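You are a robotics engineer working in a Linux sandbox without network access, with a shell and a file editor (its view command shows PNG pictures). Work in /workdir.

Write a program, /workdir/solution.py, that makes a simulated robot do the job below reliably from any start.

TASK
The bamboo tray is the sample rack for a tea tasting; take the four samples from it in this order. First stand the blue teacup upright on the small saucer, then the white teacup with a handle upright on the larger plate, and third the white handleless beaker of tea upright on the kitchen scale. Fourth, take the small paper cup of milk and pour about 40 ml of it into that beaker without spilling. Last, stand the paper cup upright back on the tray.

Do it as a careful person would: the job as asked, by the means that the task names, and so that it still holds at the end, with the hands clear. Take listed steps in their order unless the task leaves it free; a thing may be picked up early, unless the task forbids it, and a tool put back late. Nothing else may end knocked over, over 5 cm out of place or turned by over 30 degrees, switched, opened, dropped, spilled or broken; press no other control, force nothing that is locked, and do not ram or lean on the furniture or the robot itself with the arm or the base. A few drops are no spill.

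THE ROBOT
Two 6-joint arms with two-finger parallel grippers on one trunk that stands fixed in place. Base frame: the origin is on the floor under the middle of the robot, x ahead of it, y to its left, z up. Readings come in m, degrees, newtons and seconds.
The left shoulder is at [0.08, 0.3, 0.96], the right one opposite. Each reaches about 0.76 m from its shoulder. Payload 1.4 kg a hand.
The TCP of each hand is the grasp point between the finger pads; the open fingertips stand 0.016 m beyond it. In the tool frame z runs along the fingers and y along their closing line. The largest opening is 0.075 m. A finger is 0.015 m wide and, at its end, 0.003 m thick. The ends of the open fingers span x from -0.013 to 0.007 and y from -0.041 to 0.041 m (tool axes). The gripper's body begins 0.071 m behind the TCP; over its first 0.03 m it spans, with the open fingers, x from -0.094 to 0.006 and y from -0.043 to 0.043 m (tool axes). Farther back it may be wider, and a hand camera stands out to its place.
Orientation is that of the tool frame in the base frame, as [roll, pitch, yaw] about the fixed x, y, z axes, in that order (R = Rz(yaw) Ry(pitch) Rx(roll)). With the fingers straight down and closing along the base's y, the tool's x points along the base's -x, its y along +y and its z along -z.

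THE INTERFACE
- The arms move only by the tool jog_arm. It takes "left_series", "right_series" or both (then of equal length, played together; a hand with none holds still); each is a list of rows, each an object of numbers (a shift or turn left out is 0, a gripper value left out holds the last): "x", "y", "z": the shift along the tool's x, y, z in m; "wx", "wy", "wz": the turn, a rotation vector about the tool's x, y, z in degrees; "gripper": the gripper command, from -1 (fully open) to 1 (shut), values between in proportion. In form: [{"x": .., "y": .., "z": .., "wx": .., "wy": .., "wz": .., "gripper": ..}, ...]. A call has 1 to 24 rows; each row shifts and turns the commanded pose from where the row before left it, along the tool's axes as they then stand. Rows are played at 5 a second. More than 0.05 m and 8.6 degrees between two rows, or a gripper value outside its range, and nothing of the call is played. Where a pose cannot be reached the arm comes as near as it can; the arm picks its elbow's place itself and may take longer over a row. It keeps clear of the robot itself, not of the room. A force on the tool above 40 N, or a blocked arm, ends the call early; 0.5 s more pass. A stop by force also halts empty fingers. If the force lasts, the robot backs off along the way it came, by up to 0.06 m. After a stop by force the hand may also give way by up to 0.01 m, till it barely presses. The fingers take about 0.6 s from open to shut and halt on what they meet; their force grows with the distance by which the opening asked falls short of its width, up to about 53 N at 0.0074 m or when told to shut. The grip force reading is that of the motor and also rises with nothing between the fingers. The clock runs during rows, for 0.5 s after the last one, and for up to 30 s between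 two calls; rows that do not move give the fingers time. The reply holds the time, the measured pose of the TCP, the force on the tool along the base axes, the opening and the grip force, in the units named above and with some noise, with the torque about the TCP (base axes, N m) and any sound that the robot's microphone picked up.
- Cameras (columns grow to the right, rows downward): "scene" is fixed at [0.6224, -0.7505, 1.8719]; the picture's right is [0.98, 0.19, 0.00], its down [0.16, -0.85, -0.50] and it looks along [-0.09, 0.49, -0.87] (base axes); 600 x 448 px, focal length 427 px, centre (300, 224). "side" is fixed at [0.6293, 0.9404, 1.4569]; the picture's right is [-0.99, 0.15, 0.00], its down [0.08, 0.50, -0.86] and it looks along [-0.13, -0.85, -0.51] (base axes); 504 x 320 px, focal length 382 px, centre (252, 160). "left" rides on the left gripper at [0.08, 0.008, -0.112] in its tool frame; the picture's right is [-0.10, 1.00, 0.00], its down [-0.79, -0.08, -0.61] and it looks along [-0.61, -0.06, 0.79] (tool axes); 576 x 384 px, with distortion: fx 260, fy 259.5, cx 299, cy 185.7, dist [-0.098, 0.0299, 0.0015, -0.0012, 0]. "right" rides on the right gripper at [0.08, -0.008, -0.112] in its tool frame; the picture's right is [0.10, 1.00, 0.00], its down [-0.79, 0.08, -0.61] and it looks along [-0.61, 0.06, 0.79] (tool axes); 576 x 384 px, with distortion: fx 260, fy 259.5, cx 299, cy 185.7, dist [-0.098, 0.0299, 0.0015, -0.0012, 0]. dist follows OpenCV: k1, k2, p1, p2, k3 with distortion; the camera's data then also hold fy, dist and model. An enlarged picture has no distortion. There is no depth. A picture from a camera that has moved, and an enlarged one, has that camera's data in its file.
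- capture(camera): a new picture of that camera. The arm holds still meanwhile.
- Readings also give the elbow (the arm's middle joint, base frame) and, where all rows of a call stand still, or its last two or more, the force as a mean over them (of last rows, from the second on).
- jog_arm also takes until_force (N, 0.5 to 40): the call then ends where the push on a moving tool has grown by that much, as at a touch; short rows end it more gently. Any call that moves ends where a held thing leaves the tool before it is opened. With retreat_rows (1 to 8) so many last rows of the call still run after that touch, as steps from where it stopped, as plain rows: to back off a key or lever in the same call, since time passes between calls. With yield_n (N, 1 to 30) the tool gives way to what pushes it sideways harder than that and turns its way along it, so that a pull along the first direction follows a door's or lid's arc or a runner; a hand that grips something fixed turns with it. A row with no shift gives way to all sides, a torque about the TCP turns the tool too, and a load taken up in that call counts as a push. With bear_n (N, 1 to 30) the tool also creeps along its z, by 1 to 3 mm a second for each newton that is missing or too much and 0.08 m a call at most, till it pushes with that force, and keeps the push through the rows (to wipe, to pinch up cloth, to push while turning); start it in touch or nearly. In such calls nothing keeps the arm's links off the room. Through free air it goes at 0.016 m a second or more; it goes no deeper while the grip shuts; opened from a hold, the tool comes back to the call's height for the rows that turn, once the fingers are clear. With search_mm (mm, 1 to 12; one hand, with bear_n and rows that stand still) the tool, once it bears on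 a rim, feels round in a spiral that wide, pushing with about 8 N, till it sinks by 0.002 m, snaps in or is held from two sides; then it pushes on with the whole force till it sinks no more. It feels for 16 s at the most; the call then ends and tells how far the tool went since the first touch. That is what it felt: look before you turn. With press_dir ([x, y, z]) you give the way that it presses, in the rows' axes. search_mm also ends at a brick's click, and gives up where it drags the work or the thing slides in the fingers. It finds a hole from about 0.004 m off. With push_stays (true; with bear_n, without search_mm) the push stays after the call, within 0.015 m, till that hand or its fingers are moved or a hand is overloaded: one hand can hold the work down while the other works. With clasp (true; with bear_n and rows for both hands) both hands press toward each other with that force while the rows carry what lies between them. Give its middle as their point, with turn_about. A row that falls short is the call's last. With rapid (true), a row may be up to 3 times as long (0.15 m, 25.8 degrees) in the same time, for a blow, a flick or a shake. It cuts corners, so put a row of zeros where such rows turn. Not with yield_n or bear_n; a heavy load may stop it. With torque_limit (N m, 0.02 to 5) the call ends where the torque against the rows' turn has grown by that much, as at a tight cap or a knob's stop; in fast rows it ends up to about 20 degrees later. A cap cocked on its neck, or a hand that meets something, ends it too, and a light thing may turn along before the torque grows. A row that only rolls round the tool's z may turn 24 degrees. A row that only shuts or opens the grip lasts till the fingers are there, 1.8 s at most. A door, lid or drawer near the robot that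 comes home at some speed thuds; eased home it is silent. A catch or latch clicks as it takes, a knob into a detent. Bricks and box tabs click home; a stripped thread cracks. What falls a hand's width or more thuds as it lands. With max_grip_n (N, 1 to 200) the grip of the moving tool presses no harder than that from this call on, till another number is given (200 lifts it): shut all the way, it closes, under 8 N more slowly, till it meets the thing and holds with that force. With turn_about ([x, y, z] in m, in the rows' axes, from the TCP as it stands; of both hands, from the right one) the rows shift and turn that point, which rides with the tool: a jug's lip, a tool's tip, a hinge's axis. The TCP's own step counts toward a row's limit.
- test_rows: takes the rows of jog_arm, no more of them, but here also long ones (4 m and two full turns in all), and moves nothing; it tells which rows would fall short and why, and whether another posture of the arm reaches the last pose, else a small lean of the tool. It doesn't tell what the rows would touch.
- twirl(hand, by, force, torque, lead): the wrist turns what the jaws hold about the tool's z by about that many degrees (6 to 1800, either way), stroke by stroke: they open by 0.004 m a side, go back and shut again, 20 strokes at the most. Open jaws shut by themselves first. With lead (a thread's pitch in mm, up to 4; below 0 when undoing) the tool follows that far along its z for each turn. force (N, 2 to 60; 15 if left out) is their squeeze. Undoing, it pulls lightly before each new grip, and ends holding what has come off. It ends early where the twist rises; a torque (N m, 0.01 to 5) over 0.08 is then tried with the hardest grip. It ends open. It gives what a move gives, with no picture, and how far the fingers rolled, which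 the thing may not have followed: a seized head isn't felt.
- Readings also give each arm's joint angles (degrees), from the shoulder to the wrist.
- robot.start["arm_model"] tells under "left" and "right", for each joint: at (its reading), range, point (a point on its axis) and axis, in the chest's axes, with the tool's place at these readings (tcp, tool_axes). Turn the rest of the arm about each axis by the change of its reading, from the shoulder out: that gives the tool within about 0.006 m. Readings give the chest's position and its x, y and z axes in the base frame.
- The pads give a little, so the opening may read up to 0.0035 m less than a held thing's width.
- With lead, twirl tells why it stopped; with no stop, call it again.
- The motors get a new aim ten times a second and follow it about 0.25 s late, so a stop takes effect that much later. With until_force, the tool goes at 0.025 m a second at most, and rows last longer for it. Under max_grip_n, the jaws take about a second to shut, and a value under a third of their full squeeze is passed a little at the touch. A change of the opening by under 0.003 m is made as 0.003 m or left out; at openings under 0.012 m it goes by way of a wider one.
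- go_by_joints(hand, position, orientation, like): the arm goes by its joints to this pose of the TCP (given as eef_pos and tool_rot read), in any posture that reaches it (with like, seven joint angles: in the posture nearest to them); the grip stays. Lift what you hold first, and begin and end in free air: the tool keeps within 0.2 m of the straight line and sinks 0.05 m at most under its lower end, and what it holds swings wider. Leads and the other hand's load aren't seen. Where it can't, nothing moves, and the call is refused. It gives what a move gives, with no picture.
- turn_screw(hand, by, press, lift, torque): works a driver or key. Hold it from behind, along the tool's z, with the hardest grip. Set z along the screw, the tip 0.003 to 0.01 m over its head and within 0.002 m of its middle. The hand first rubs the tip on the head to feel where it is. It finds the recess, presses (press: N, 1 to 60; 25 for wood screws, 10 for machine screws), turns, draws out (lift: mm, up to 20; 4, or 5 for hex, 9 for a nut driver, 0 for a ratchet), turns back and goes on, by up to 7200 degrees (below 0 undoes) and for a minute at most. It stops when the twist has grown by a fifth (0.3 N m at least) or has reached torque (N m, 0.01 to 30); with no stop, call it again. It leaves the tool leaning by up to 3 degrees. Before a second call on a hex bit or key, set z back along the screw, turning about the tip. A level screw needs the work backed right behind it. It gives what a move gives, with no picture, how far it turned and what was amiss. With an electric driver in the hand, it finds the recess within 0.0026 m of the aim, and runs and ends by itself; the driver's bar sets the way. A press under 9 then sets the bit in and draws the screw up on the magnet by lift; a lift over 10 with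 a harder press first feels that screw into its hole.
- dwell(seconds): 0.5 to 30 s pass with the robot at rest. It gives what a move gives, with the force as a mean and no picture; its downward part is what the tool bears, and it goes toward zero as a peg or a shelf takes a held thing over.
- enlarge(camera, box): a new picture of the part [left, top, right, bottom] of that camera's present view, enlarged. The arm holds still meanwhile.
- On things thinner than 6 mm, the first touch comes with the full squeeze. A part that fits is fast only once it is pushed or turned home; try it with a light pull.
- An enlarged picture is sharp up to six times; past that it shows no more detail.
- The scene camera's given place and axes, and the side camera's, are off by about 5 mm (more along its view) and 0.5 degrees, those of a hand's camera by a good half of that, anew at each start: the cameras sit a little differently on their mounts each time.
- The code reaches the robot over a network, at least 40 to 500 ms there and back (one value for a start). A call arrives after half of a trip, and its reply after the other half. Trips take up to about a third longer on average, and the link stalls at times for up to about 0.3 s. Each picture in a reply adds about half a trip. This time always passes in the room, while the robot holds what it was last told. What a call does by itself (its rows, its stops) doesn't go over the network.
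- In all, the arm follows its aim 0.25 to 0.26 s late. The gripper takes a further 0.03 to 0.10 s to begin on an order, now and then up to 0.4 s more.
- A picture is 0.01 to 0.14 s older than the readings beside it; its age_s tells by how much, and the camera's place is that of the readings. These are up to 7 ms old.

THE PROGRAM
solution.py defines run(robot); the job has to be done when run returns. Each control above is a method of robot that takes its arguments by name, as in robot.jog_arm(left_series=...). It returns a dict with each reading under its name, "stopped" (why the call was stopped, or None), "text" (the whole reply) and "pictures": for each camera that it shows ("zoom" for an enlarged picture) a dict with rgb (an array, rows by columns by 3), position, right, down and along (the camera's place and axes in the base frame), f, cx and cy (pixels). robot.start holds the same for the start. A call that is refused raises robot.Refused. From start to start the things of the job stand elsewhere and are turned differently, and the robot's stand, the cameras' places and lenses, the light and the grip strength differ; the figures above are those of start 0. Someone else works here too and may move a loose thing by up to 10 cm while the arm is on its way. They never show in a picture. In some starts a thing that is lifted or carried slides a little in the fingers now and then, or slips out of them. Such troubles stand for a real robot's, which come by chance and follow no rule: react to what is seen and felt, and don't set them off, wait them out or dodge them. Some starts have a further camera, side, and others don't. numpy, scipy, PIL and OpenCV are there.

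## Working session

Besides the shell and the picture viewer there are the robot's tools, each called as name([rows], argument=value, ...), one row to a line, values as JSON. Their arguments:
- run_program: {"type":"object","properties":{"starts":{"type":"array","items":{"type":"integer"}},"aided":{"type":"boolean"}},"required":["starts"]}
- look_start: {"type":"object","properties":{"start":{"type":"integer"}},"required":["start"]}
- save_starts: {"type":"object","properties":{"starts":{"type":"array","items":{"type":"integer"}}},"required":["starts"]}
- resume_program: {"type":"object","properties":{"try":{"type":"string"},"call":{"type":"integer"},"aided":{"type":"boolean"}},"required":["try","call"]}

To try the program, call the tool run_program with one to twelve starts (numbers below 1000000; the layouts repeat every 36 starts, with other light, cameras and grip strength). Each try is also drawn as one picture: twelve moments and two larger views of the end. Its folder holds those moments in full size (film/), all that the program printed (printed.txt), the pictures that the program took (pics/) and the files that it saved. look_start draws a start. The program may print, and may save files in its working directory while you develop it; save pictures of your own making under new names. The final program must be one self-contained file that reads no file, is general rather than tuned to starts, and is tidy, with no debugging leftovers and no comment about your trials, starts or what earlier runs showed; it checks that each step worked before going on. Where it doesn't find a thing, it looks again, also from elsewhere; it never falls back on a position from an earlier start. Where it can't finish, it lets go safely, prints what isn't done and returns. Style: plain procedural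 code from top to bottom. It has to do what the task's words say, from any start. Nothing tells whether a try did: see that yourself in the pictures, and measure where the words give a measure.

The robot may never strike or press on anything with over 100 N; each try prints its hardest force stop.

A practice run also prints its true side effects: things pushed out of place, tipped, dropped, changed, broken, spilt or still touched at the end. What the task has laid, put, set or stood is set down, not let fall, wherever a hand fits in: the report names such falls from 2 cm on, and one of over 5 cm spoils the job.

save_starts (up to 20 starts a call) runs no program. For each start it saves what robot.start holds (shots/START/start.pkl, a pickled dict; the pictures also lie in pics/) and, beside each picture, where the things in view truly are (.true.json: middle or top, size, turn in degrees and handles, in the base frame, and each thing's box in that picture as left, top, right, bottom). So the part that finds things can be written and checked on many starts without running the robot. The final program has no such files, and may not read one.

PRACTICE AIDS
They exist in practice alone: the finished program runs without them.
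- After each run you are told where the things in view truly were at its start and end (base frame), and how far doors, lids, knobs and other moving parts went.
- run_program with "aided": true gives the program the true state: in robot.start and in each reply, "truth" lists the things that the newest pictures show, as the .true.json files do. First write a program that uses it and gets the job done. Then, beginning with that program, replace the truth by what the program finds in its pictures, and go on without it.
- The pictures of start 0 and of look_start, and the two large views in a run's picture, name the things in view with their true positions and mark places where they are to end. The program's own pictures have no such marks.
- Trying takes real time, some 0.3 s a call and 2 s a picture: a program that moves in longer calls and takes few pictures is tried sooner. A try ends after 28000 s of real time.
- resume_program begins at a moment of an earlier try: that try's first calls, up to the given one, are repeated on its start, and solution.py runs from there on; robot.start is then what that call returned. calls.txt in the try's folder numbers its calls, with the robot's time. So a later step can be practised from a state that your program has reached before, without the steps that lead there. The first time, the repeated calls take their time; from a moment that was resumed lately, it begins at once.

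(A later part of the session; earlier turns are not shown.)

View /workdir/v/a.png

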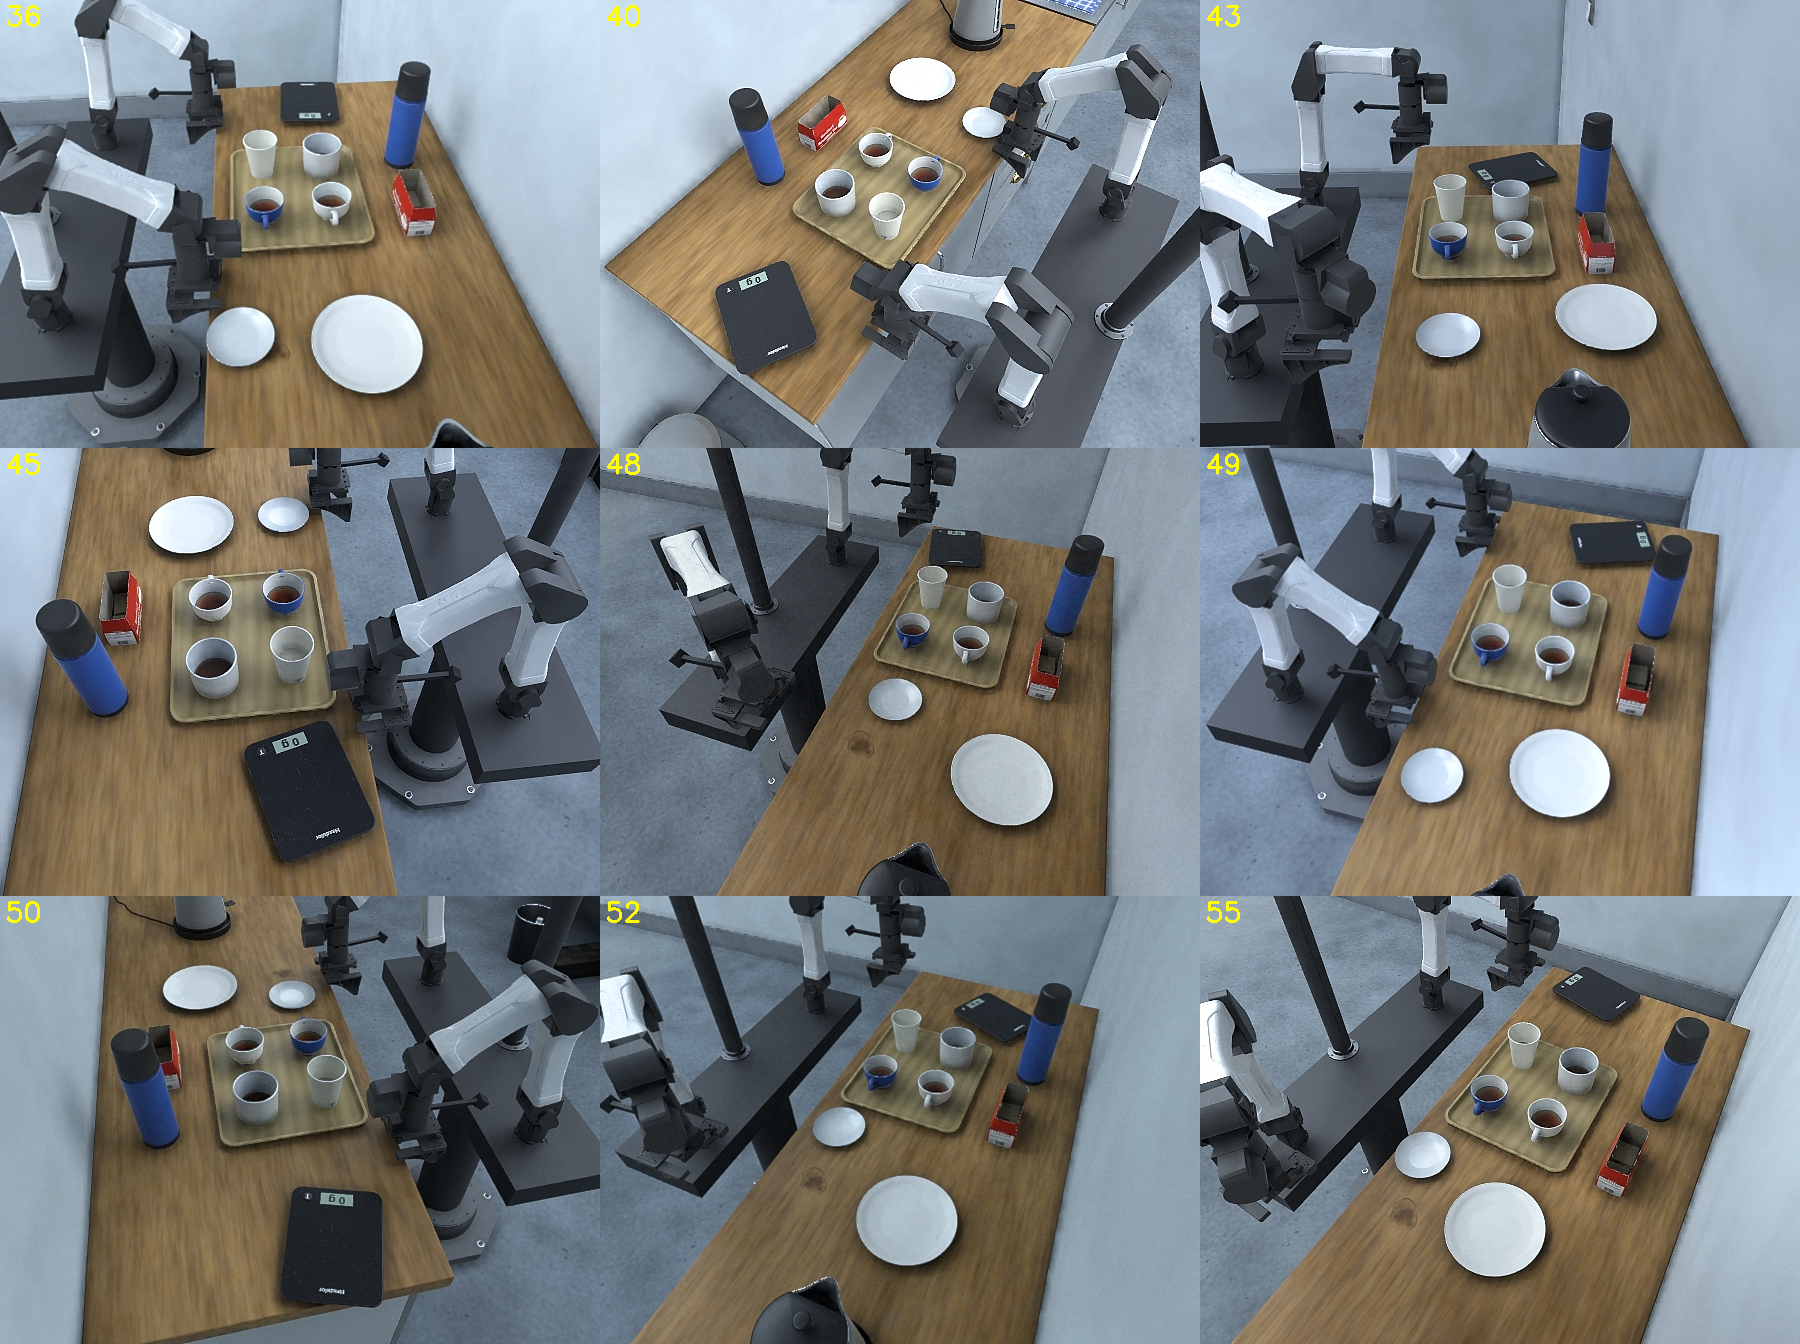

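```bash
cd /workdir && ls && cat core.py
```

```text
calib.py
core.py
dbg.py
exp1.py
exp2.py
exp3.py
kin.py
mont.py
ov.py
pics
prof.py
runs
shots
solution.py
start0
tips.py
v
import cv2
import numpy as np
from scipy.ndimage import map_coordinates
from scipy.optimize import least_squares
from scipy.spatial.transform import Rotation

UP = np.array([0.0, 0.0, 1.0])
PROFILE = {
    'teacup': [(.022, 0), (.022, .006), (.0255, .009), (.0325, .015), (.037, .022), (.040, .030),
               (.0415, .039), (.0425, .050), (.043, .061)],
    'beaker': [(.040, 0), (.0435, .003), (.045, .009), (.0457, .040), (.0465, .0775)],
    'paper cup': [(.0266, 0), (.0374, .094), (.0392, .0965)],
    'saucer': [(.061, .0155)],
    'plate': [(.0992, .0195)],
}
TIP = np.array([.007, .039, .016])

def unit(v):
    return v / np.linalg.norm(v, axis=-1, keepdims=True)

def spin(vector):
    return Rotation.from_rotvec(vector).as_matrix()

def turn_of(R):
    return Rotation.from_matrix(R).as_rotvec()

def turn_onto(a, b):
    c = np.cross(a, b)
    return c * np.arctan2(np.linalg.norm(c), a @ b) / max(np.linalg.norm(c), 1e-9)

def tool_axes(heading, pitch):
    a, t = np.radians([heading, pitch])
    z = np.array([np.cos(t) * np.cos(a), np.cos(t) * np.sin(a), -np.sin(t)])
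    y = np.array([-np.sin(a), np.cos(a), 0])
    return np.column_stack([np.cross(y, z), y, z])

def project(pic, points):
    d = points - pic['position']
    z = np.maximum(d @ pic['along'], 1e-3)
    x, y = d @ pic['right'] / z, d @ pic['down'] / z
    if 'dist' in pic:
        k1, k2, p1, p2 = pic['dist'][:4]
        r = x * x + y * y
        g = 1 + k1 * r + k2 * r * r
        x, y = x * g + 2 * p1 * x * y + p2 * (r + 2 * x * x), y * g + p1 * (r + 2 * y * y) + 2 * p2 * x * y
    return np.stack([pic['cx'] - .5 + pic['f'] * x, pic['cy'] - .5 + pic.get('fy', pic['f']) * y], -1)

def rays(pic, pixels):
    K = np.array([[pic['f'], 0, pic['cx'] - .5], [0, pic.get('fy', pic['f']), pic['cy'] - .5], [0, 0, 1]])
    x = cv2.undistortPoints(np.array(pixels, float).reshape(-1, 1, 2), K,
                            np.array(pic.get('dist', np.zeros(5)), float)).reshape(-1, 2)
    return pic['along'] + x[:, :1] * pic['right'] + x[:, 1:] * pic['down']

def features(rgb):
    r, g, b = np.moveaxis(cv2.GaussianBlur(rgb.astype(np.float32), (0, 0), .8) + 12, -1, 0)
    return np.dstack([.7 * np.log(r + g + b), np.log(r / b), 1.5 * np.log(r / g)])

def sample(image, pixels):
    at = [pixels[..., 1], pixels[..., 0]]
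    return np.stack([map_coordinates(image[..., i], at, order=1, mode='nearest') for i in range(image.shape[2])], -1)

def outline(kind, eye):
    """Points and tangents of the edges that a round thing shows to an eye, in the thing's own frame."""
    profile = np.array(PROFILE[kind])
    facing, distance = np.arctan2(eye[1], eye[0]), np.hypot(eye[0], eye[1])
    r, h = profile[-1]
    near = np.linspace(-1.2, 1.2, 14)
    if len(profile) == 1:
        rings = [(r, h, np.linspace(0, 2 * np.pi, 48, endpoint=False))]
    elif eye[2] > h:
        rings = [(r, h, np.linspace(1.45, 2 * np.pi - 1.45, 24))]
        if eye[2] > h + .1 * distance:
            rings.append((r - .0025, h + .0005, near))
    else:
        rings = [(r, h, near)]
    if len(profile) > 1:
        low = np.linspace(-1, 1, 9)
        steep = np.arctan2(eye[2] - profile[:, 1], distance * np.cos(low)[:, None] - profile[:, 0])
        rings.append((*profile[steep.argmax(1)].T, low))
    points, tangents = [], []
    for r, h, angles in rings:
        c, s = np.cos(facing + angles), np.sin(facing + angles)
        points.append(np.column_stack([r * c, r * s, h + 0 * c]))
        tangents.append(np.column_stack([-s, c, 0 * c]))
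    for (r0, h0), (r1, h1) in zip(profile, profile[1:]):
        slope = (r1 - r0) / (h1 - h0)
        graze = (r0 + slope * (eye[2] - h0)) / distance
        if h1 < .01 or h1 - h0 < .004 or abs(graze) > .9:
            continue
        count = max(1, int((h1 - h0) / .005))
        t = (np.arange(count)[:, None] + .5) / count
        for side in (-1, 1):
            a = facing + side * np.arccos(graze)
            out = np.array([np.cos(a), np.sin(a), 0])
            points.append((r0 + t * (r1 - r0)) * out + (h0 + t * (h1 - h0)) * UP)
            tangents.append(np.tile(side * (slope * out + UP), (count, 1)))
    return np.vstack(points), np.vstack(tangents)

def drawn(pic, kind, foot, R):
    local, tangents = outline(kind, R.T @ (pic['position'] - foot))
    points = foot + local @ R.T
    pixels = project(pic, points)
    step = project(pic, points + 1e-4 * tangents @ R.T) - pixels
    return local, pixels, unit(step[:, ::-1] * [1, -1])

def in_view(pic, pixels):
    h, w = pic['rgb'].shape[:2]
    x, y = np.moveaxis(pixels.round().astype(int), -1, 0)
    seen = (x > 2) & (x < w - 3) & (y > 2) & (y < h - 3)
    if 'hidden' in pic:
        seen &= ~pic['hidden'][y.clip(0, h - 1), x.clip(0, w - 1)]
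    return seen

def edge_maps(feat, blur):
    smooth = cv2.GaussianBlur(feat, (0, 0), blur)
    gx, gy = (cv2.Sobel(smooth, -1, *d) * blur * .4 for d in ((1, 0), (0, 1)))
    maps = []
    for a in np.arange(8) * np.pi / 8:
        across = np.linalg.norm(gx * np.cos(a) + gy * np.sin(a), axis=2)
        along = np.linalg.norm(gy * np.cos(a) - gx * np.sin(a), axis=2)
        edge = np.maximum(across - along, 0)
        maps.append((edge / (edge + .12)).astype(np.float32))
    return np.array(maps)

def direction_bin(normals):
    return np.round(np.arctan2(normals[:, 1], normals[:, 0]) * 8 / np.pi).astype(int) % 8

def search(pic, kind, foot, R, slack):
    sight = foot + R @ UP * PROFILE[kind][-1][1] / 2 - pic['position']
    depth = sight @ pic['along']
    reach = int(slack * pic['f'] / depth) + 1
    maps = edge_maps(pic['features'], 2.0)
    if 'hidden' in pic:
        maps[:, pic['hidden']] = .25
    maps = np.pad(maps, ((0, 0), (2 * reach, 2 * reach), (2 * reach, 2 * reach)), constant_values=.25)
    offsets = np.arange(-reach, reach + 1)
    spread = (offsets[:, None] ** 2 + offsets ** 2) / reach ** 2
    best = (-1, foot)
    for deeper in np.linspace(-1, 1, 7) * min(slack / depth, .15):
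        moved = foot + deeper * sight
        _, pixels, normals = drawn(pic, kind, moved, R)
        votes = np.zeros_like(spread)
        for (x, y), k in zip(pixels.round().astype(int) + reach, direction_bin(normals)):
            patch = maps[k, max(y, 0):y + 2 * reach + 1, max(x, 0):x + 2 * reach + 1]
            votes += patch if patch.shape == votes.shape else .25
        votes = votes / len(pixels) - .04 * spread
        y, x = np.unravel_index(votes.argmax(), votes.shape)
        if votes.max() > best[0]:
            shift = offsets[x] * pic['right'] + offsets[y] * pic['down']
            best = (votes.max(), moved + shift * depth * (1 + deeper) / pic['f'])
    return best[1]

def refine(pic, kind, foot, R, give, reaches=(8, 6, 4, 3, 3)):
    foot0, R0, v = foot, R, np.zeros(6)
    for reach in reaches:
        local, pixels, normals = drawn(pic, kind, foot, R)
        s = np.arange(-reach - 1, reach + 1.1, .5)
        strip = sample(pic['features'], pixels[:, None] + s[:, None] * normals[:, None])
        rise = np.linalg.norm(strip[:, 4:] - strip[:, :-4], axis=2)
        weighed = rise / (rise + .3) * np.exp(-.6 * (s[2:-2] / reach) ** 2)
        i, n = weighed[:, 1:-1].argmax(1) + 1, np.arange(len(rise))
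        a, b, c = rise[n, i - 1], rise[n, i], rise[n, i + 1]
        offset = s[i + 2] + .5 * np.clip((a - c) / (2 * np.minimum(a - 2 * b + c, -1e-6)), -1, 1)
        seen = in_view(pic, pixels)
        weight = seen * np.clip((b - .02) / .08, 0, 1)
        edges = pixels + offset[:, None] * normals

        def misfit(v):
            points = foot0 + v[:3] * give[:3] + local @ (spin(v[3:] * give[3:]) @ R0).T
            return ((project(pic, points) - edges) * normals).sum(1)

        for _ in range(3):
            error = misfit(v)
            J = np.column_stack([(misfit(v + 1e-3 * e) - error) / 1e-3 for e in np.eye(6)])
            w = weight / (1 + (error / (.25 * reach)) ** 2) / 2
            v = v - np.linalg.solve(J.T @ (J * w[:, None]) + np.eye(6), J.T @ (w * error) + v)
        foot, R = foot0 + v[:3] * give[:3], spin(v[3:] * give[3:]) @ R0
    agree = (np.abs(misfit(v)) < 1.3) & (weight > .3)
    return foot, R, agree.sum() / max(seen.sum(), 1), seen.mean()

def read_pose(arm):
    reading, name = arm['reading'], arm['name']
    return (np.array(reading[name + '_eef_pos']),
            Rotation.from_euler('xyz', reading[name + '_tool_rot'], degrees=True).as_matrix())

def pose(arm):
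    p, R = read_pose(arm)
    return p + arm['shift'], R @ arm['lean']

def new_arm(robot, name):
    arm = {'name': name, 'reading': robot.start, 'shift': np.array([0, 0, -.010]), 'lean': spin([0, .045, 0]),
           'mount': np.zeros(3)}
    arm['command'] = read_pose(arm)
    return arm

def play(robot, arm, poses, **options):
    rows = []
    p0, R0 = arm['command']
    for p, R in poses:
        step = [*(R0.T @ (p - p0)), *np.degrees(turn_of(R0.T @ R))]
        rows.append(dict(zip(('x', 'y', 'z', 'wx', 'wy', 'wz'), map(float, step))))
        p0, R0 = p, R
    arm['command'] = p0, R0
    for first in range(0, len(rows), 24):
        reply = robot.jog_arm(**{arm['name'] + '_series': rows[first:first + 24]}, **options)
        arm['reading'] = reply
        if reply['stopped'] or 'out of reach' in reply['text']:
            print('STOP', reply['text'])
            arm['command'] = read_pose(arm)
            return False
    return True

def steer(robot, arm, p1, R1, speed=.12, rate=25, **options):
    p0, R0 = arm['command']
    turn = turn_of(R0.T @ R1)
    count = int(np.ceil(5 * max(np.linalg.norm(p1 - p0) / speed, np.degrees(np.linalg.norm(turn)) / rate, .2)))
    t = (1 - np.cos(np.pi * np.arange(1, count + 1) / count)) / 2
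    return play(robot, arm, [(p0 + s * (p1 - p0), R0 @ spin(s * turn)) for s in t], **options)

def move(robot, arm, p, R, within=None, **options):
    done = steer(robot, arm, p - arm['shift'], R @ arm['lean'].T, **options)
    for _ in range(4 if within else 0):
        miss = p - pose(arm)[0]
        if not done or np.linalg.norm(miss) < within:
            break
        done = steer(robot, arm, arm['command'][0] + .8 * miss, arm['command'][1], speed=.04)
    return done

def grip(robot, arm, opening, force=200):
    row = {'gripper': float(np.clip(1 - 2 * opening / .075, -1, 1))}
    arm['reading'] = robot.jog_arm(**{arm['name'] + '_series': [row, {}, {}]}, max_grip_n=force)
    return arm['reading'][arm['name'] + '_width']

def hand_picture(robot, arm):
    pic = dict(robot.capture(camera=arm['name'])['pictures'][arm['name']])
    return placed(pic, arm)

def placed(pic, arm):
    (p_read, R_read), (p, R) = read_pose(arm), pose(arm)
    pic = dict(pic)
    pic['position'] = p + R @ (R_read.T @ (pic['position'] - p_read) + arm['mount'])
    for axis in ('right', 'down', 'along'):
        pic[axis] = R @ R_read.T @ pic[axis]
    pic['features'] = features(pic['rgb'])
    hidden = np.zeros(pic['rgb'].shape[:2], np.uint8)
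    half = arm['reading'][arm['name'] + '_width'] / 2
    finger = np.array([[.007, 0, .016], [.007, .003, .016], [-.008, 0, .016], [-.06, 0, -.05],
                       [.007, 0, -.07], [.007, .026, -.07], [.007, .014, -.022]]) + [0, half, 0]
    for side in (-1, 1):
        corners = project(pic, p + finger * [1, side, 1] @ R.T).round().astype(np.int32)
        cv2.fillConvexPoly(hidden, cv2.convexHull(corners), 1)
    pic['hidden'] = cv2.dilate(hidden, np.ones((7, 7), np.uint8)) > 0
    return pic

def calibrate_mount(robot, arm):
    pic = hand_picture(robot, arm)
    p, R = pose(arm)
    tips = np.array([TIP * [1, -1, 1], TIP])
    found = []
    for x, y in project(pic, p + tips @ R.T).round().astype(int):
        window = pic['rgb'][y - 16:y + 24, x - 18:x + 18].max(2).astype(np.float32)
        window = cv2.GaussianBlur(cv2.resize(window, None, fx=4, fy=4, interpolation=cv2.INTER_CUBIC), (0, 0), 2)
        dark = window < .4 * np.percentile(window, 5) + .6 * np.percentile(window, 60)
        labels = cv2.connectedComponents(dark.astype(np.uint8))[1]
        rows, columns = np.nonzero(labels == np.bincount(labels[-1], dark[-1]).argmax())
        found.append([x - 18.375 + columns[rows < rows.min() + 8].mean() / 4, y - 16.5 + rows.min() / 4])
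    across = [np.eye(3) - np.outer(d, d) for d in unit(rays(pic, found) @ R)]
    eye = np.linalg.solve(sum(across), sum(A @ tip for A, tip in zip(across, tips)))
    arm['mount'] = arm['mount'] + eye - R.T @ (pic['position'] - p)
    print('mount', arm['name'], (arm['mount'] * 1000).round(1))
```

```bash
cd /workdir && cat dbg.py exp1.py exp3.py kin.py ov.py mont.py; ls runs shots/0 shots/0/pics runs/006
```

```text
import pickle
NSHOT=[0]
def overlay(pic,items,tag=''):
    im=cv2.resize(pic['rgb'][:,:,::-1],None,fx=1.5,fy=1.5,interpolation=cv2.INTER_CUBIC)
    for kind,foot,R in items:
        _,px,_=drawn(pic,kind,foot,R)
        for u,s in zip((px+.5)*1.5-.5,in_view(pic,px)):
            if abs(u).max()<5000: cv2.circle(im,tuple((u*16).astype(int)),18,(0,0,255) if s else (255,255,0),-1,cv2.LINE_AA,4)
    if 'dist' in pic: im=im[::-1,::-1].copy()
    NSHOT[0]+=1
    cv2.putText(im,f'{NSHOT[0]} {tag}',(5,25),0,.8,(0,255,255),2)
    cv2.imwrite(f'ov{NSHOT[0]:03d}.jpg',im)
def true_things(reply):
    o={}
    for t in reply.get('truth',[]):
        if 'foot_top_z' not in t: continue
        c=np.array(t['centre'][:2]+[t['foot_top_z'][0]]); k=t['name']
        if k=='teacup':
            a=np.radians(t['yaw']); c[:2]-=.013*np.array([np.cos(a),np.sin(a)]); k='white' if 'blue' in o else 'blue'
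        o[k]=(c,t['tilt'],t['yaw'])
    return o
def state(arm,tag):
    r=arm['reading'];h=arm['name']
    print(tag,r['t'],'p',pose(arm)[0].round(4),'lag',((read_pose(arm)[0]-arm['command'][0])*1000).round(1),'F',r[h+'_contact_force'],'w',r[h+'_width'],r[h+'_gripper_force'],'q',r[h+'_joint angles'][3], {k:v for k,v in r.items() if 'sound' in k or 'hear' in k})
def look(robot,arm,kind,foot,R=np.eye(3),held=False,tag=''):
    pic=hand_picture(robot,arm)
    f=search(pic,kind,foot,R,.025)
    f,R,q,seen=refine(pic,kind,f,R,np.array([.02,.02,.02,.07,.07,1e-4]))
    overlay(pic,[(kind,f,R)],tag)
    p,Rt=pose(arm)
    print('  look',tag,'d',((f-foot)*1000).round(1),'tilt',np.degrees(turn_onto(UP,R@UP)).round(1),'q',round(q,2),round(seen,2))
    if not held:
        fix=spin(turn_onto(R@UP,UP))
        arm['lean']=arm['lean']@Rt.T@fix@Rt
        arm['shift']=arm['shift']+foot-(p+fix@(f-p))
        print('   shift',(arm['shift']*1000).round(1),'lean',np.degrees(turn_of(arm['lean'])).round(1))
    return f,R
def truth(robot,k):
    r=robot.capture(camera='scene'); t=true_things(r).get(k); print('  TRUE',k,t)
def transfer(robot,arm,k,kind,foot,goal,pitch,depth,extra=0):
    base=np.array([.06,.3 if arm['name']=='left' else -.3,0])
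    r,h=PROFILE[kind][-1]
    def grasp(foot):
        d=foot-base; az=np.degrees(np.arctan2(d[1],d[0]))+extra
        R=tool_axes(az,pitch)
        return foot+(r-.003)*R[:,1]+(h-depth)*UP,R
    p,R=grasp(foot); ahead=np.cross(R[:,1],UP)
    grip(robot,arm,.04)
    move(robot,arm,p+.1*UP-.08*ahead,R); state(arm,'high')
    move(robot,arm,p+.045*UP-.02*ahead,R); state(arm,'hover')
    look(robot,arm,kind,foot,tag='hover')
    move(robot,arm,p+.025*UP,R,within=.002,speed=.06); state(arm,'low')
    look(robot,arm,kind,foot,tag='low')
    move(robot,arm,p,R,within=.0015,speed=.04); state(arm,'at')
    look(robot,arm,kind,foot,tag='at')
    grip(robot,arm,0); state(arm,'shut'); truth(robot,k)
    f,Rc=look(robot,arm,kind,foot,held=True,tag='shut')
    p1,R1=pose(arm); rel=R1.T@(f-p1),R1.T@Rc
    def held(tag):
        p1,R1=pose(arm); f,Rc=look(robot,arm,kind,p1+R1@rel[0],R1@rel[1],held=True,tag=tag); truth(robot,k)
    move(robot,arm,p+.045*UP,R,speed=.05); state(arm,'lift'); held('lift')
    p2,R2=grasp(goal)
    move(robot,arm,p2+.045*UP,R2); state(arm,'over'); held('over')
    robot.enlarge(camera='side',box=[*map(float,project(robot.start['pictures']['side'],p2)-[40,40]),*map(float,project(robot.start['pictures']['side'],p2)+[40,20])])
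    for dz in (.012,.008,.004,0,-.004,-.008):
        move(robot,arm,p2+dz*UP,R2,speed=.03); state(arm,f'down {dz}'); truth(robot,k)
    held('down')
    grip(robot,arm,.035); state(arm,'open'); truth(robot,k)
    move(robot,arm,p2+.06*UP,R2,speed=.06); state(arm,'up'); truth(robot,k)
    move(robot,arm,p2+.1*UP-.1*np.cross(R2[:,1],UP),R2)
def run(robot):
    T=true_things(robot.start)
    arms={h:new_arm(robot,h) for h in('left','right')}
    for h,s in(('left',1),('right',-1)):
        a=arms[h]
        if pose(a)[0][2]<.98: move(robot,a,np.array([.305,s*.3,.99]),tool_axes(0,90))
        move(robot,a,np.array([.29,s*.3,1.1]),tool_axes(0,35),rate=30)
        calibrate_mount(robot,a)
    transfer(robot,arms['right'],'blue','teacup',T['blue'][0],T['saucer'][0]+.006*UP,48,.005)
    transfer(robot,arms['right'],'white','teacup',T['white'][0],T['side plate'][0]+.006*UP,28,.006)
    transfer(robot,arms['left'],'china beaker','beaker',T['china beaker'][0],T['kitchen scale'][0]+.018*UP,33,.012,-8)
    robot.enlarge(camera='scene',box=[340,35,420,105])
def look(robot,arm,kind,foot,R=np.eye(3),held=False,tag=''):
    pic=hand_picture(robot,arm)
    f=search(pic,kind,foot,R,.025)
    f,R,q,seen=refine(pic,kind,f,R,np.array([.02,.02,.02,.07,.07,1e-4]))
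    overlay(pic,[(kind,f,R)],tag)
    p,Rt=pose(arm)
    print('  look',tag,'d',((f-foot)*1000).round(1),'tilt',np.degrees(turn_onto(UP,R@UP)).round(1),'q',round(q,2),round(seen,2))
    if not held:
        fix=spin(turn_onto(R@UP,UP))
        arm['lean']=arm['lean']@Rt.T@fix@Rt
        arm['shift']=arm['shift']+foot-(p+fix@(f-p))
        print('   shift',(arm['shift']*1000).round(1),'lean',np.degrees(turn_of(arm['lean'])).round(1))
    return f,R
def truth(robot,k):
    r=robot.capture(camera='scene'); t=true_things(r).get(k); print('  TRUE',k,t)

def take(robot,arm,k,kind,foot,pitch,depth,extra=0,force=200):
    base=np.array([.06,.3 if arm['name']=='left' else -.3,0])
    r,h=PROFILE[kind][-1]
    def grasp(foot):
        d=foot-base; az=np.degrees(np.arctan2(d[1],d[0]))+extra
        R=tool_axes(az,pitch)
        return foot+(r-.003)*R[:,1]+(h-depth)*UP,R
    p,R=grasp(foot); ahead=np.cross(R[:,1],UP)
    grip(robot,arm,.04)
    move(robot,arm,p+.1*UP-.08*ahead,R)
    move(robot,arm,p+.045*UP-.02*ahead,R)
    look(robot,arm,kind,foot,tag='hover')
    move(robot,arm,p+.025*UP,R,within=.002,speed=.06)
    look(robot,arm,kind,foot,tag='low')
    move(robot,arm,p,R,within=.0015,speed=.04); state(arm,'at')
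    grip(robot,arm,0,force); state(arm,'shut')
    p1,R1=pose(arm); rel=R1.T@(foot-p1),R1.T
    move(robot,arm,p+.055*UP,R,speed=.05,within=.004); state(arm,'lift')
    p1,R1=pose(arm); f,Rc=look(robot,arm,kind,p1+R1@rel[0],R1@rel[1],held=True,tag='lift'); truth(robot,k)
    return grasp,(R1.T@(f-p1),R1.T@Rc)
def put(robot,arm,k,grasp,goal):
    p2,R2=grasp(goal)
    move(robot,arm,p2+.05*UP,R2,within=.004); state(arm,'over')
    move(robot,arm,p2+.002*UP,R2,speed=.03); state(arm,'down'); truth(robot,k)
    grip(robot,arm,.035)
    move(robot,arm,p2+.06*UP,R2,speed=.06); truth(robot,k)
    move(robot,arm,p2+.1*UP-.1*np.cross(R2[:,1],UP),R2)
def run(robot):
    T=true_things(robot.start)
    arms={h:new_arm(robot,h) for h in('left',)}
    for h,s in(('left',1),):
        a=arms[h]
        if pose(a)[0][2]<.98: move(robot,a,np.array([.305,s*.3,.99]),tool_axes(0,90))
        move(robot,a,np.array([.29,s*.3,1.1]),tool_axes(0,35),rate=30)
        calibrate_mount(robot,a)
    g,_=take(robot,a,'china beaker','beaker',T['china beaker'][0],33,.012,-8)
    B=T['kitchen scale'][0]+.018*UP
    put(robot,a,'china beaker',g,B)
    g,rel=take(robot,a,'small paper cup','paper cup',T['small paper cup'][0],40,.010,0,25)
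    az=np.radians(-10); ahead=np.array([np.cos(az),np.sin(az),0]); left=np.cross(UP,ahead)
    Rg=tool_axes(-10,40); Rc=Rg@rel[1]; Rg=spin(turn_onto(Rc@UP,UP))@Rg
    lip=rel[0]+Rg.T@(.0965*UP-.039*left)
    def pp(phi):
        R=spin(np.radians(phi)*ahead)@Rg; w=np.radians(phi+6.5)
        L=B+.015*left+(.078+.014+min(.1*np.cos(w),.035/np.tan(w)))*UP
        return L-R@lip,R
    move(robot,a,pose(a)[0]+.06*UP,pose(a)[1])
    move(robot,a,*pp(0)); move(robot,a,*pp(20));move(robot,a,*pp(35),within=.003)
    S=robot.start['pictures']['scene']; D=np.array([.648,.286,.928]); u=project(S,D+[0,.05,.03])
    for phi in list(range(44,80,2))+[60,30,0]:
        move(robot,a,*pp(phi),rate=15); state(a,f'phi {phi}'); print('   lipmiss',((pose(a)[0]-pp(phi)[0])*1000).round(1), np.degrees(turn_of(pose(a)[1]@pp(phi)[1].T)).round(1))
        r=robot.enlarge(camera='scene',box=[*map(float,u-[50,37]),*map(float,u+[50,37])])
        print('  ',true_things(r).get('small paper cup'),[t for t in r['truth'] if 'paper' in t['name'] or 'beaker' in t['name']] if phi in(44,70) else '')
        if phi in (44,56,60,64,68,72,30):
            p1,R1=pose(a); look(robot,a,'paper cup',p1+R1@rel[0],R1@rel[1],held=True,tag=str(phi))
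        if phi==66: print(a['reading']['text']); r=robot.dwell(seconds=3); print(r['text']); robot.enlarge(camera='scene',box=[*map(float,u-[50,37]),*map(float,u+[50,37])])
    move(robot,a,g(T['small paper cup'][0])[0]+.12*UP,g(T['small paper cup'][0])[1])
    put(robot,a,'small paper cup',g,T['small paper cup'][0])
from core import *
import pickle
def fk(m,q):
    R=np.eye(3);t=np.zeros(3)
    for a0,a,pt,ax in zip(m['at'],q,m['point'],m['axis']):
        S=spin(np.radians(a-a0)*np.array(ax)); pt=np.array(pt)
        t=t+R@(pt-S@pt);R=R@S
    return R@m['tcp']+t,R@np.array(m['tool_axes']).T
for s in (0,5):
  d=pickle.load(open(f'shots/{s}/start.pkl','rb'))
  for h in('left','right'):
    m=d['arm_model'][h];P=np.array(m['point']);A=np.array(m['axis']);T=np.array(m['tool_axes']).T;tcp=np.array(m['tcp'])
    W=P[5]+A[5]*((P[6]-P[5])@A[5])
    print(h,m['range'],np.linalg.norm(P[3]-P[1]).round(4),np.linalg.norm(P[4]-P[3]).round(4),(T.T@(W-tcp)).round(4),(T.T@(W-P[4])).round(4))
    u=P[3]-P[1];f=P[4]-P[3];w=W-P[4]
    el=lambda v:np.degrees(np.arctan2(v[2],v[0]))
    print('   ',m['at'],90-el(u),el(u)-el(f),el(f)-el(w))
import sys,glob,cv2
from mont import mont
d=sys.argv[1]; k=float(sys.argv[2]); cols=int(sys.argv[3]); f=sorted(glob.glob(d+'/ov*.jpg'))
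if len(sys.argv)>4: f=[f'{d}/ov{int(i):03d}.jpg' for i in sys.argv[4:]]
cv2.imwrite('v/a.png',mont([cv2.resize(cv2.imread(x),None,fx=k,fy=k,interpolation=cv2.INTER_AREA) for x in f],cols))
import pickle,sys,numpy as np,cv2
def mont(ims,cols):
    h=max(i.shape[0] for i in ims); w=max(i.shape[1] for i in ims)
    rows=(len(ims)+cols-1)//cols
    M=np.zeros((h*rows,w*cols,3),np.uint8)
    for k,i in enumerate(ims):
        M[k//cols*h:k//cols*h+i.shape[0],k%cols*w:k%cols*w+i.shape[1]]=i
    return M
if __name__=='__main__':
    cam=sys.argv[1]; ims=[]
    for s in sys.argv[3:]:
        d=pickle.load(open(f'shots/{s}/start.pkl','rb'))
        if cam not in d['pictures']: continue
        im=d['pictures'][cam]['rgb'][:,:,::-1].copy()
        cv2.putText(im,s,(5,25),0,0.9,(0,255,255),2)
        ims.append(im)
    cv2.imwrite(sys.argv[2],mont(ims,3))
runs:
002_start0
003_start0
004_start0
005_start0
006_start0

shots/0:
pics
start.pkl

shots/0/pics:
000_left.json
000_left.png
000_left.true.json
000_right.json
000_right.png
000_right.true.json
000_scene.json
000_scene.png
000_scene.true.json
000_side.json
000_side.png
000_side.true.jsonls: cannot access 'runs/006': No such file or directory
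```

View /workdir/start0/pics/000_scene.png

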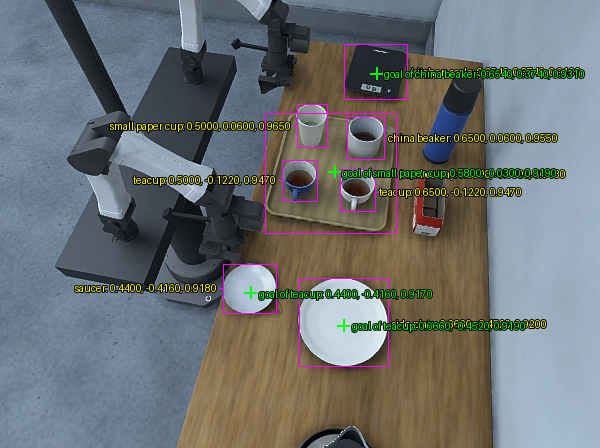

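```bash
cd /workdir && cat shots/0/pics/000_scene.true.json | head -c 5000; echo; python3 mont.py scene v/a.png 0 1 2 3 4 5 6 7 8; python3 mont.py side v/b.png 0 1 2 3 4 5 6 7 8; ls runs/006_start0 runs/006_start0/pics | head -80
```

```text
{"time_s": 0.0, "things": [{"name": "teacup", "centre": [0.5, -0.122, 0.947], "size": [0.112, 0.086, 0.062], "yaw": -90.0, "tilt": 0, "foot_top_z": [0.916, 0.978], "handles": [[0.5, -0.174, 0.956]], "box": [282, 160, 317, 201]}, {"name": "saucer", "centre": [0.44, -0.416, 0.918], "size": [0.124, 0.121, 0.016], "yaw": -84.0, "tilt": 0, "foot_top_z": [0.91, 0.926], "box": [223, 264, 276, 313]}, {"name": "teacup", "centre": [0.65, -0.122, 0.947], "size": [0.112, 0.086, 0.062], "yaw": -90.0, "tilt": 0, "foot_top_z": [0.916, 0.978], "handles": [[0.65, -0.174, 0.956]], "box": [340, 169, 375, 211]}, {"name": "side plate", "centre": [0.666, -0.452, 0.92], "size": [0.2, 0.197, 0.02], "yaw": 138.0, "tilt": 0, "foot_top_z": [0.91, 0.93], "box": [299, 278, 388, 366]}, {"name": "china beaker", "centre": [0.65, 0.06, 0.955], "size": [0.094, 0.092, 0.078], "yaw": 90.0, "tilt": 0, "foot_top_z": [0.916, 0.994], "box": [347, 116, 384, 159]}, {"name": "kitchen scale", "centre": [0.654, 0.374, 0.919], "size": [0.17, 0.22, 0.018], "yaw": -4.0, "tilt": 0, "foot_top_z": [0.91, 0.928], "box": [344, 44, 407, 99]}, {"name": "small paper cup", "centre": [0.5, 0.06, 0.965], "size": [0.078, 0.078, 0.098], "yaw": 90.0, "tilt": 0, "foot_top_z": [0.916, 1.014], "box": [297, 104, 327, 147]}, {"name": "bamboo tray", "centre": [0.58, -0.03, 0.918], "size": [0.362, 0.318, 0.016], "yaw": 90.0, "tilt": 0, "foot_top_z": [0.91, 0.926], "box": [265, 113, 396, 233]}, {"name": "left crockery cupboard door", "centre": [0.427, 0.254, 0.51], "handles": [[0.378, 0.076, 0.747]],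 "moves": "turns", "axis": [0.0, 0.0, -1.0], "pivot": [0.418, 0.479, 0.509], "now": 0.0, "shut_open": [0.0, 108.0]}, {"name": "kitchen scale tare button", "centre": [0.703, 0.284, 0.929], "handles": [[0.703, 0.284, 0.931]], "moves": "slides", "axis": [0.0, 0.0, -1.0], "now": -0.0, "shut_open": [0.0, 0.002]}, {"name": "right crockery cupboard door", "centre": [0.427, -0.194, 0.51], "handles": [[0.378, -0.017, 0.747]], "moves": "turns", "axis": [0.0, 0.0, 1.0], "pivot": [0.418, -0.418, 0.509], "now": 0.0, "shut_open": [0.0, 108.0]}]}
runs/006_start0:
calls.txt
film
film.png
ov001.jpg
ov002.jpg
ov003.jpg
ov004.jpg
ov005.jpg
ov006.jpg
ov007.jpg
ov008.jpg
ov009.jpg
ov010.jpg
ov011.jpg
ov012.jpg
ov013.jpg
ov014.jpg
pics
printed.txt
solution.py

runs/006_start0/pics:
000_left.json
000_left.png
000_right.json
000_right.png
000_scene.json
000_scene.png
000_side.json
000_side.png
003_left.json
003_left.png
009_left.json
009_left.png
012_left.json
012_left.png
024_left.json
024_left.png
025_scene.json
025_scene.png
030_scene.json
030_scene.png
033_scene.json
033_scene.png
039_left.json
039_left.png
042_left.json
042_left.png
050_left.json
050_left.png
051_scene.json
051_scene.png
058_zoom.json
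058_zoom.png
059_left.json
059_left.png
062_zoom.json
062_zoom.png
064_zoom.json
064_zoom.png
066_zoom.json
066_zoom.png
068_zoom.json
068_zoom.png
070_zoom.json
070_zoom.png
073_zoom.json
073_zoom.png
074_left.json
074_left.png
076_zoom.json
076_zoom.png
078_zoom.json
078_zoom.png
079_left.json
079_left.png
081_zoom.json
081_zoom.png
084_zoom.json
```

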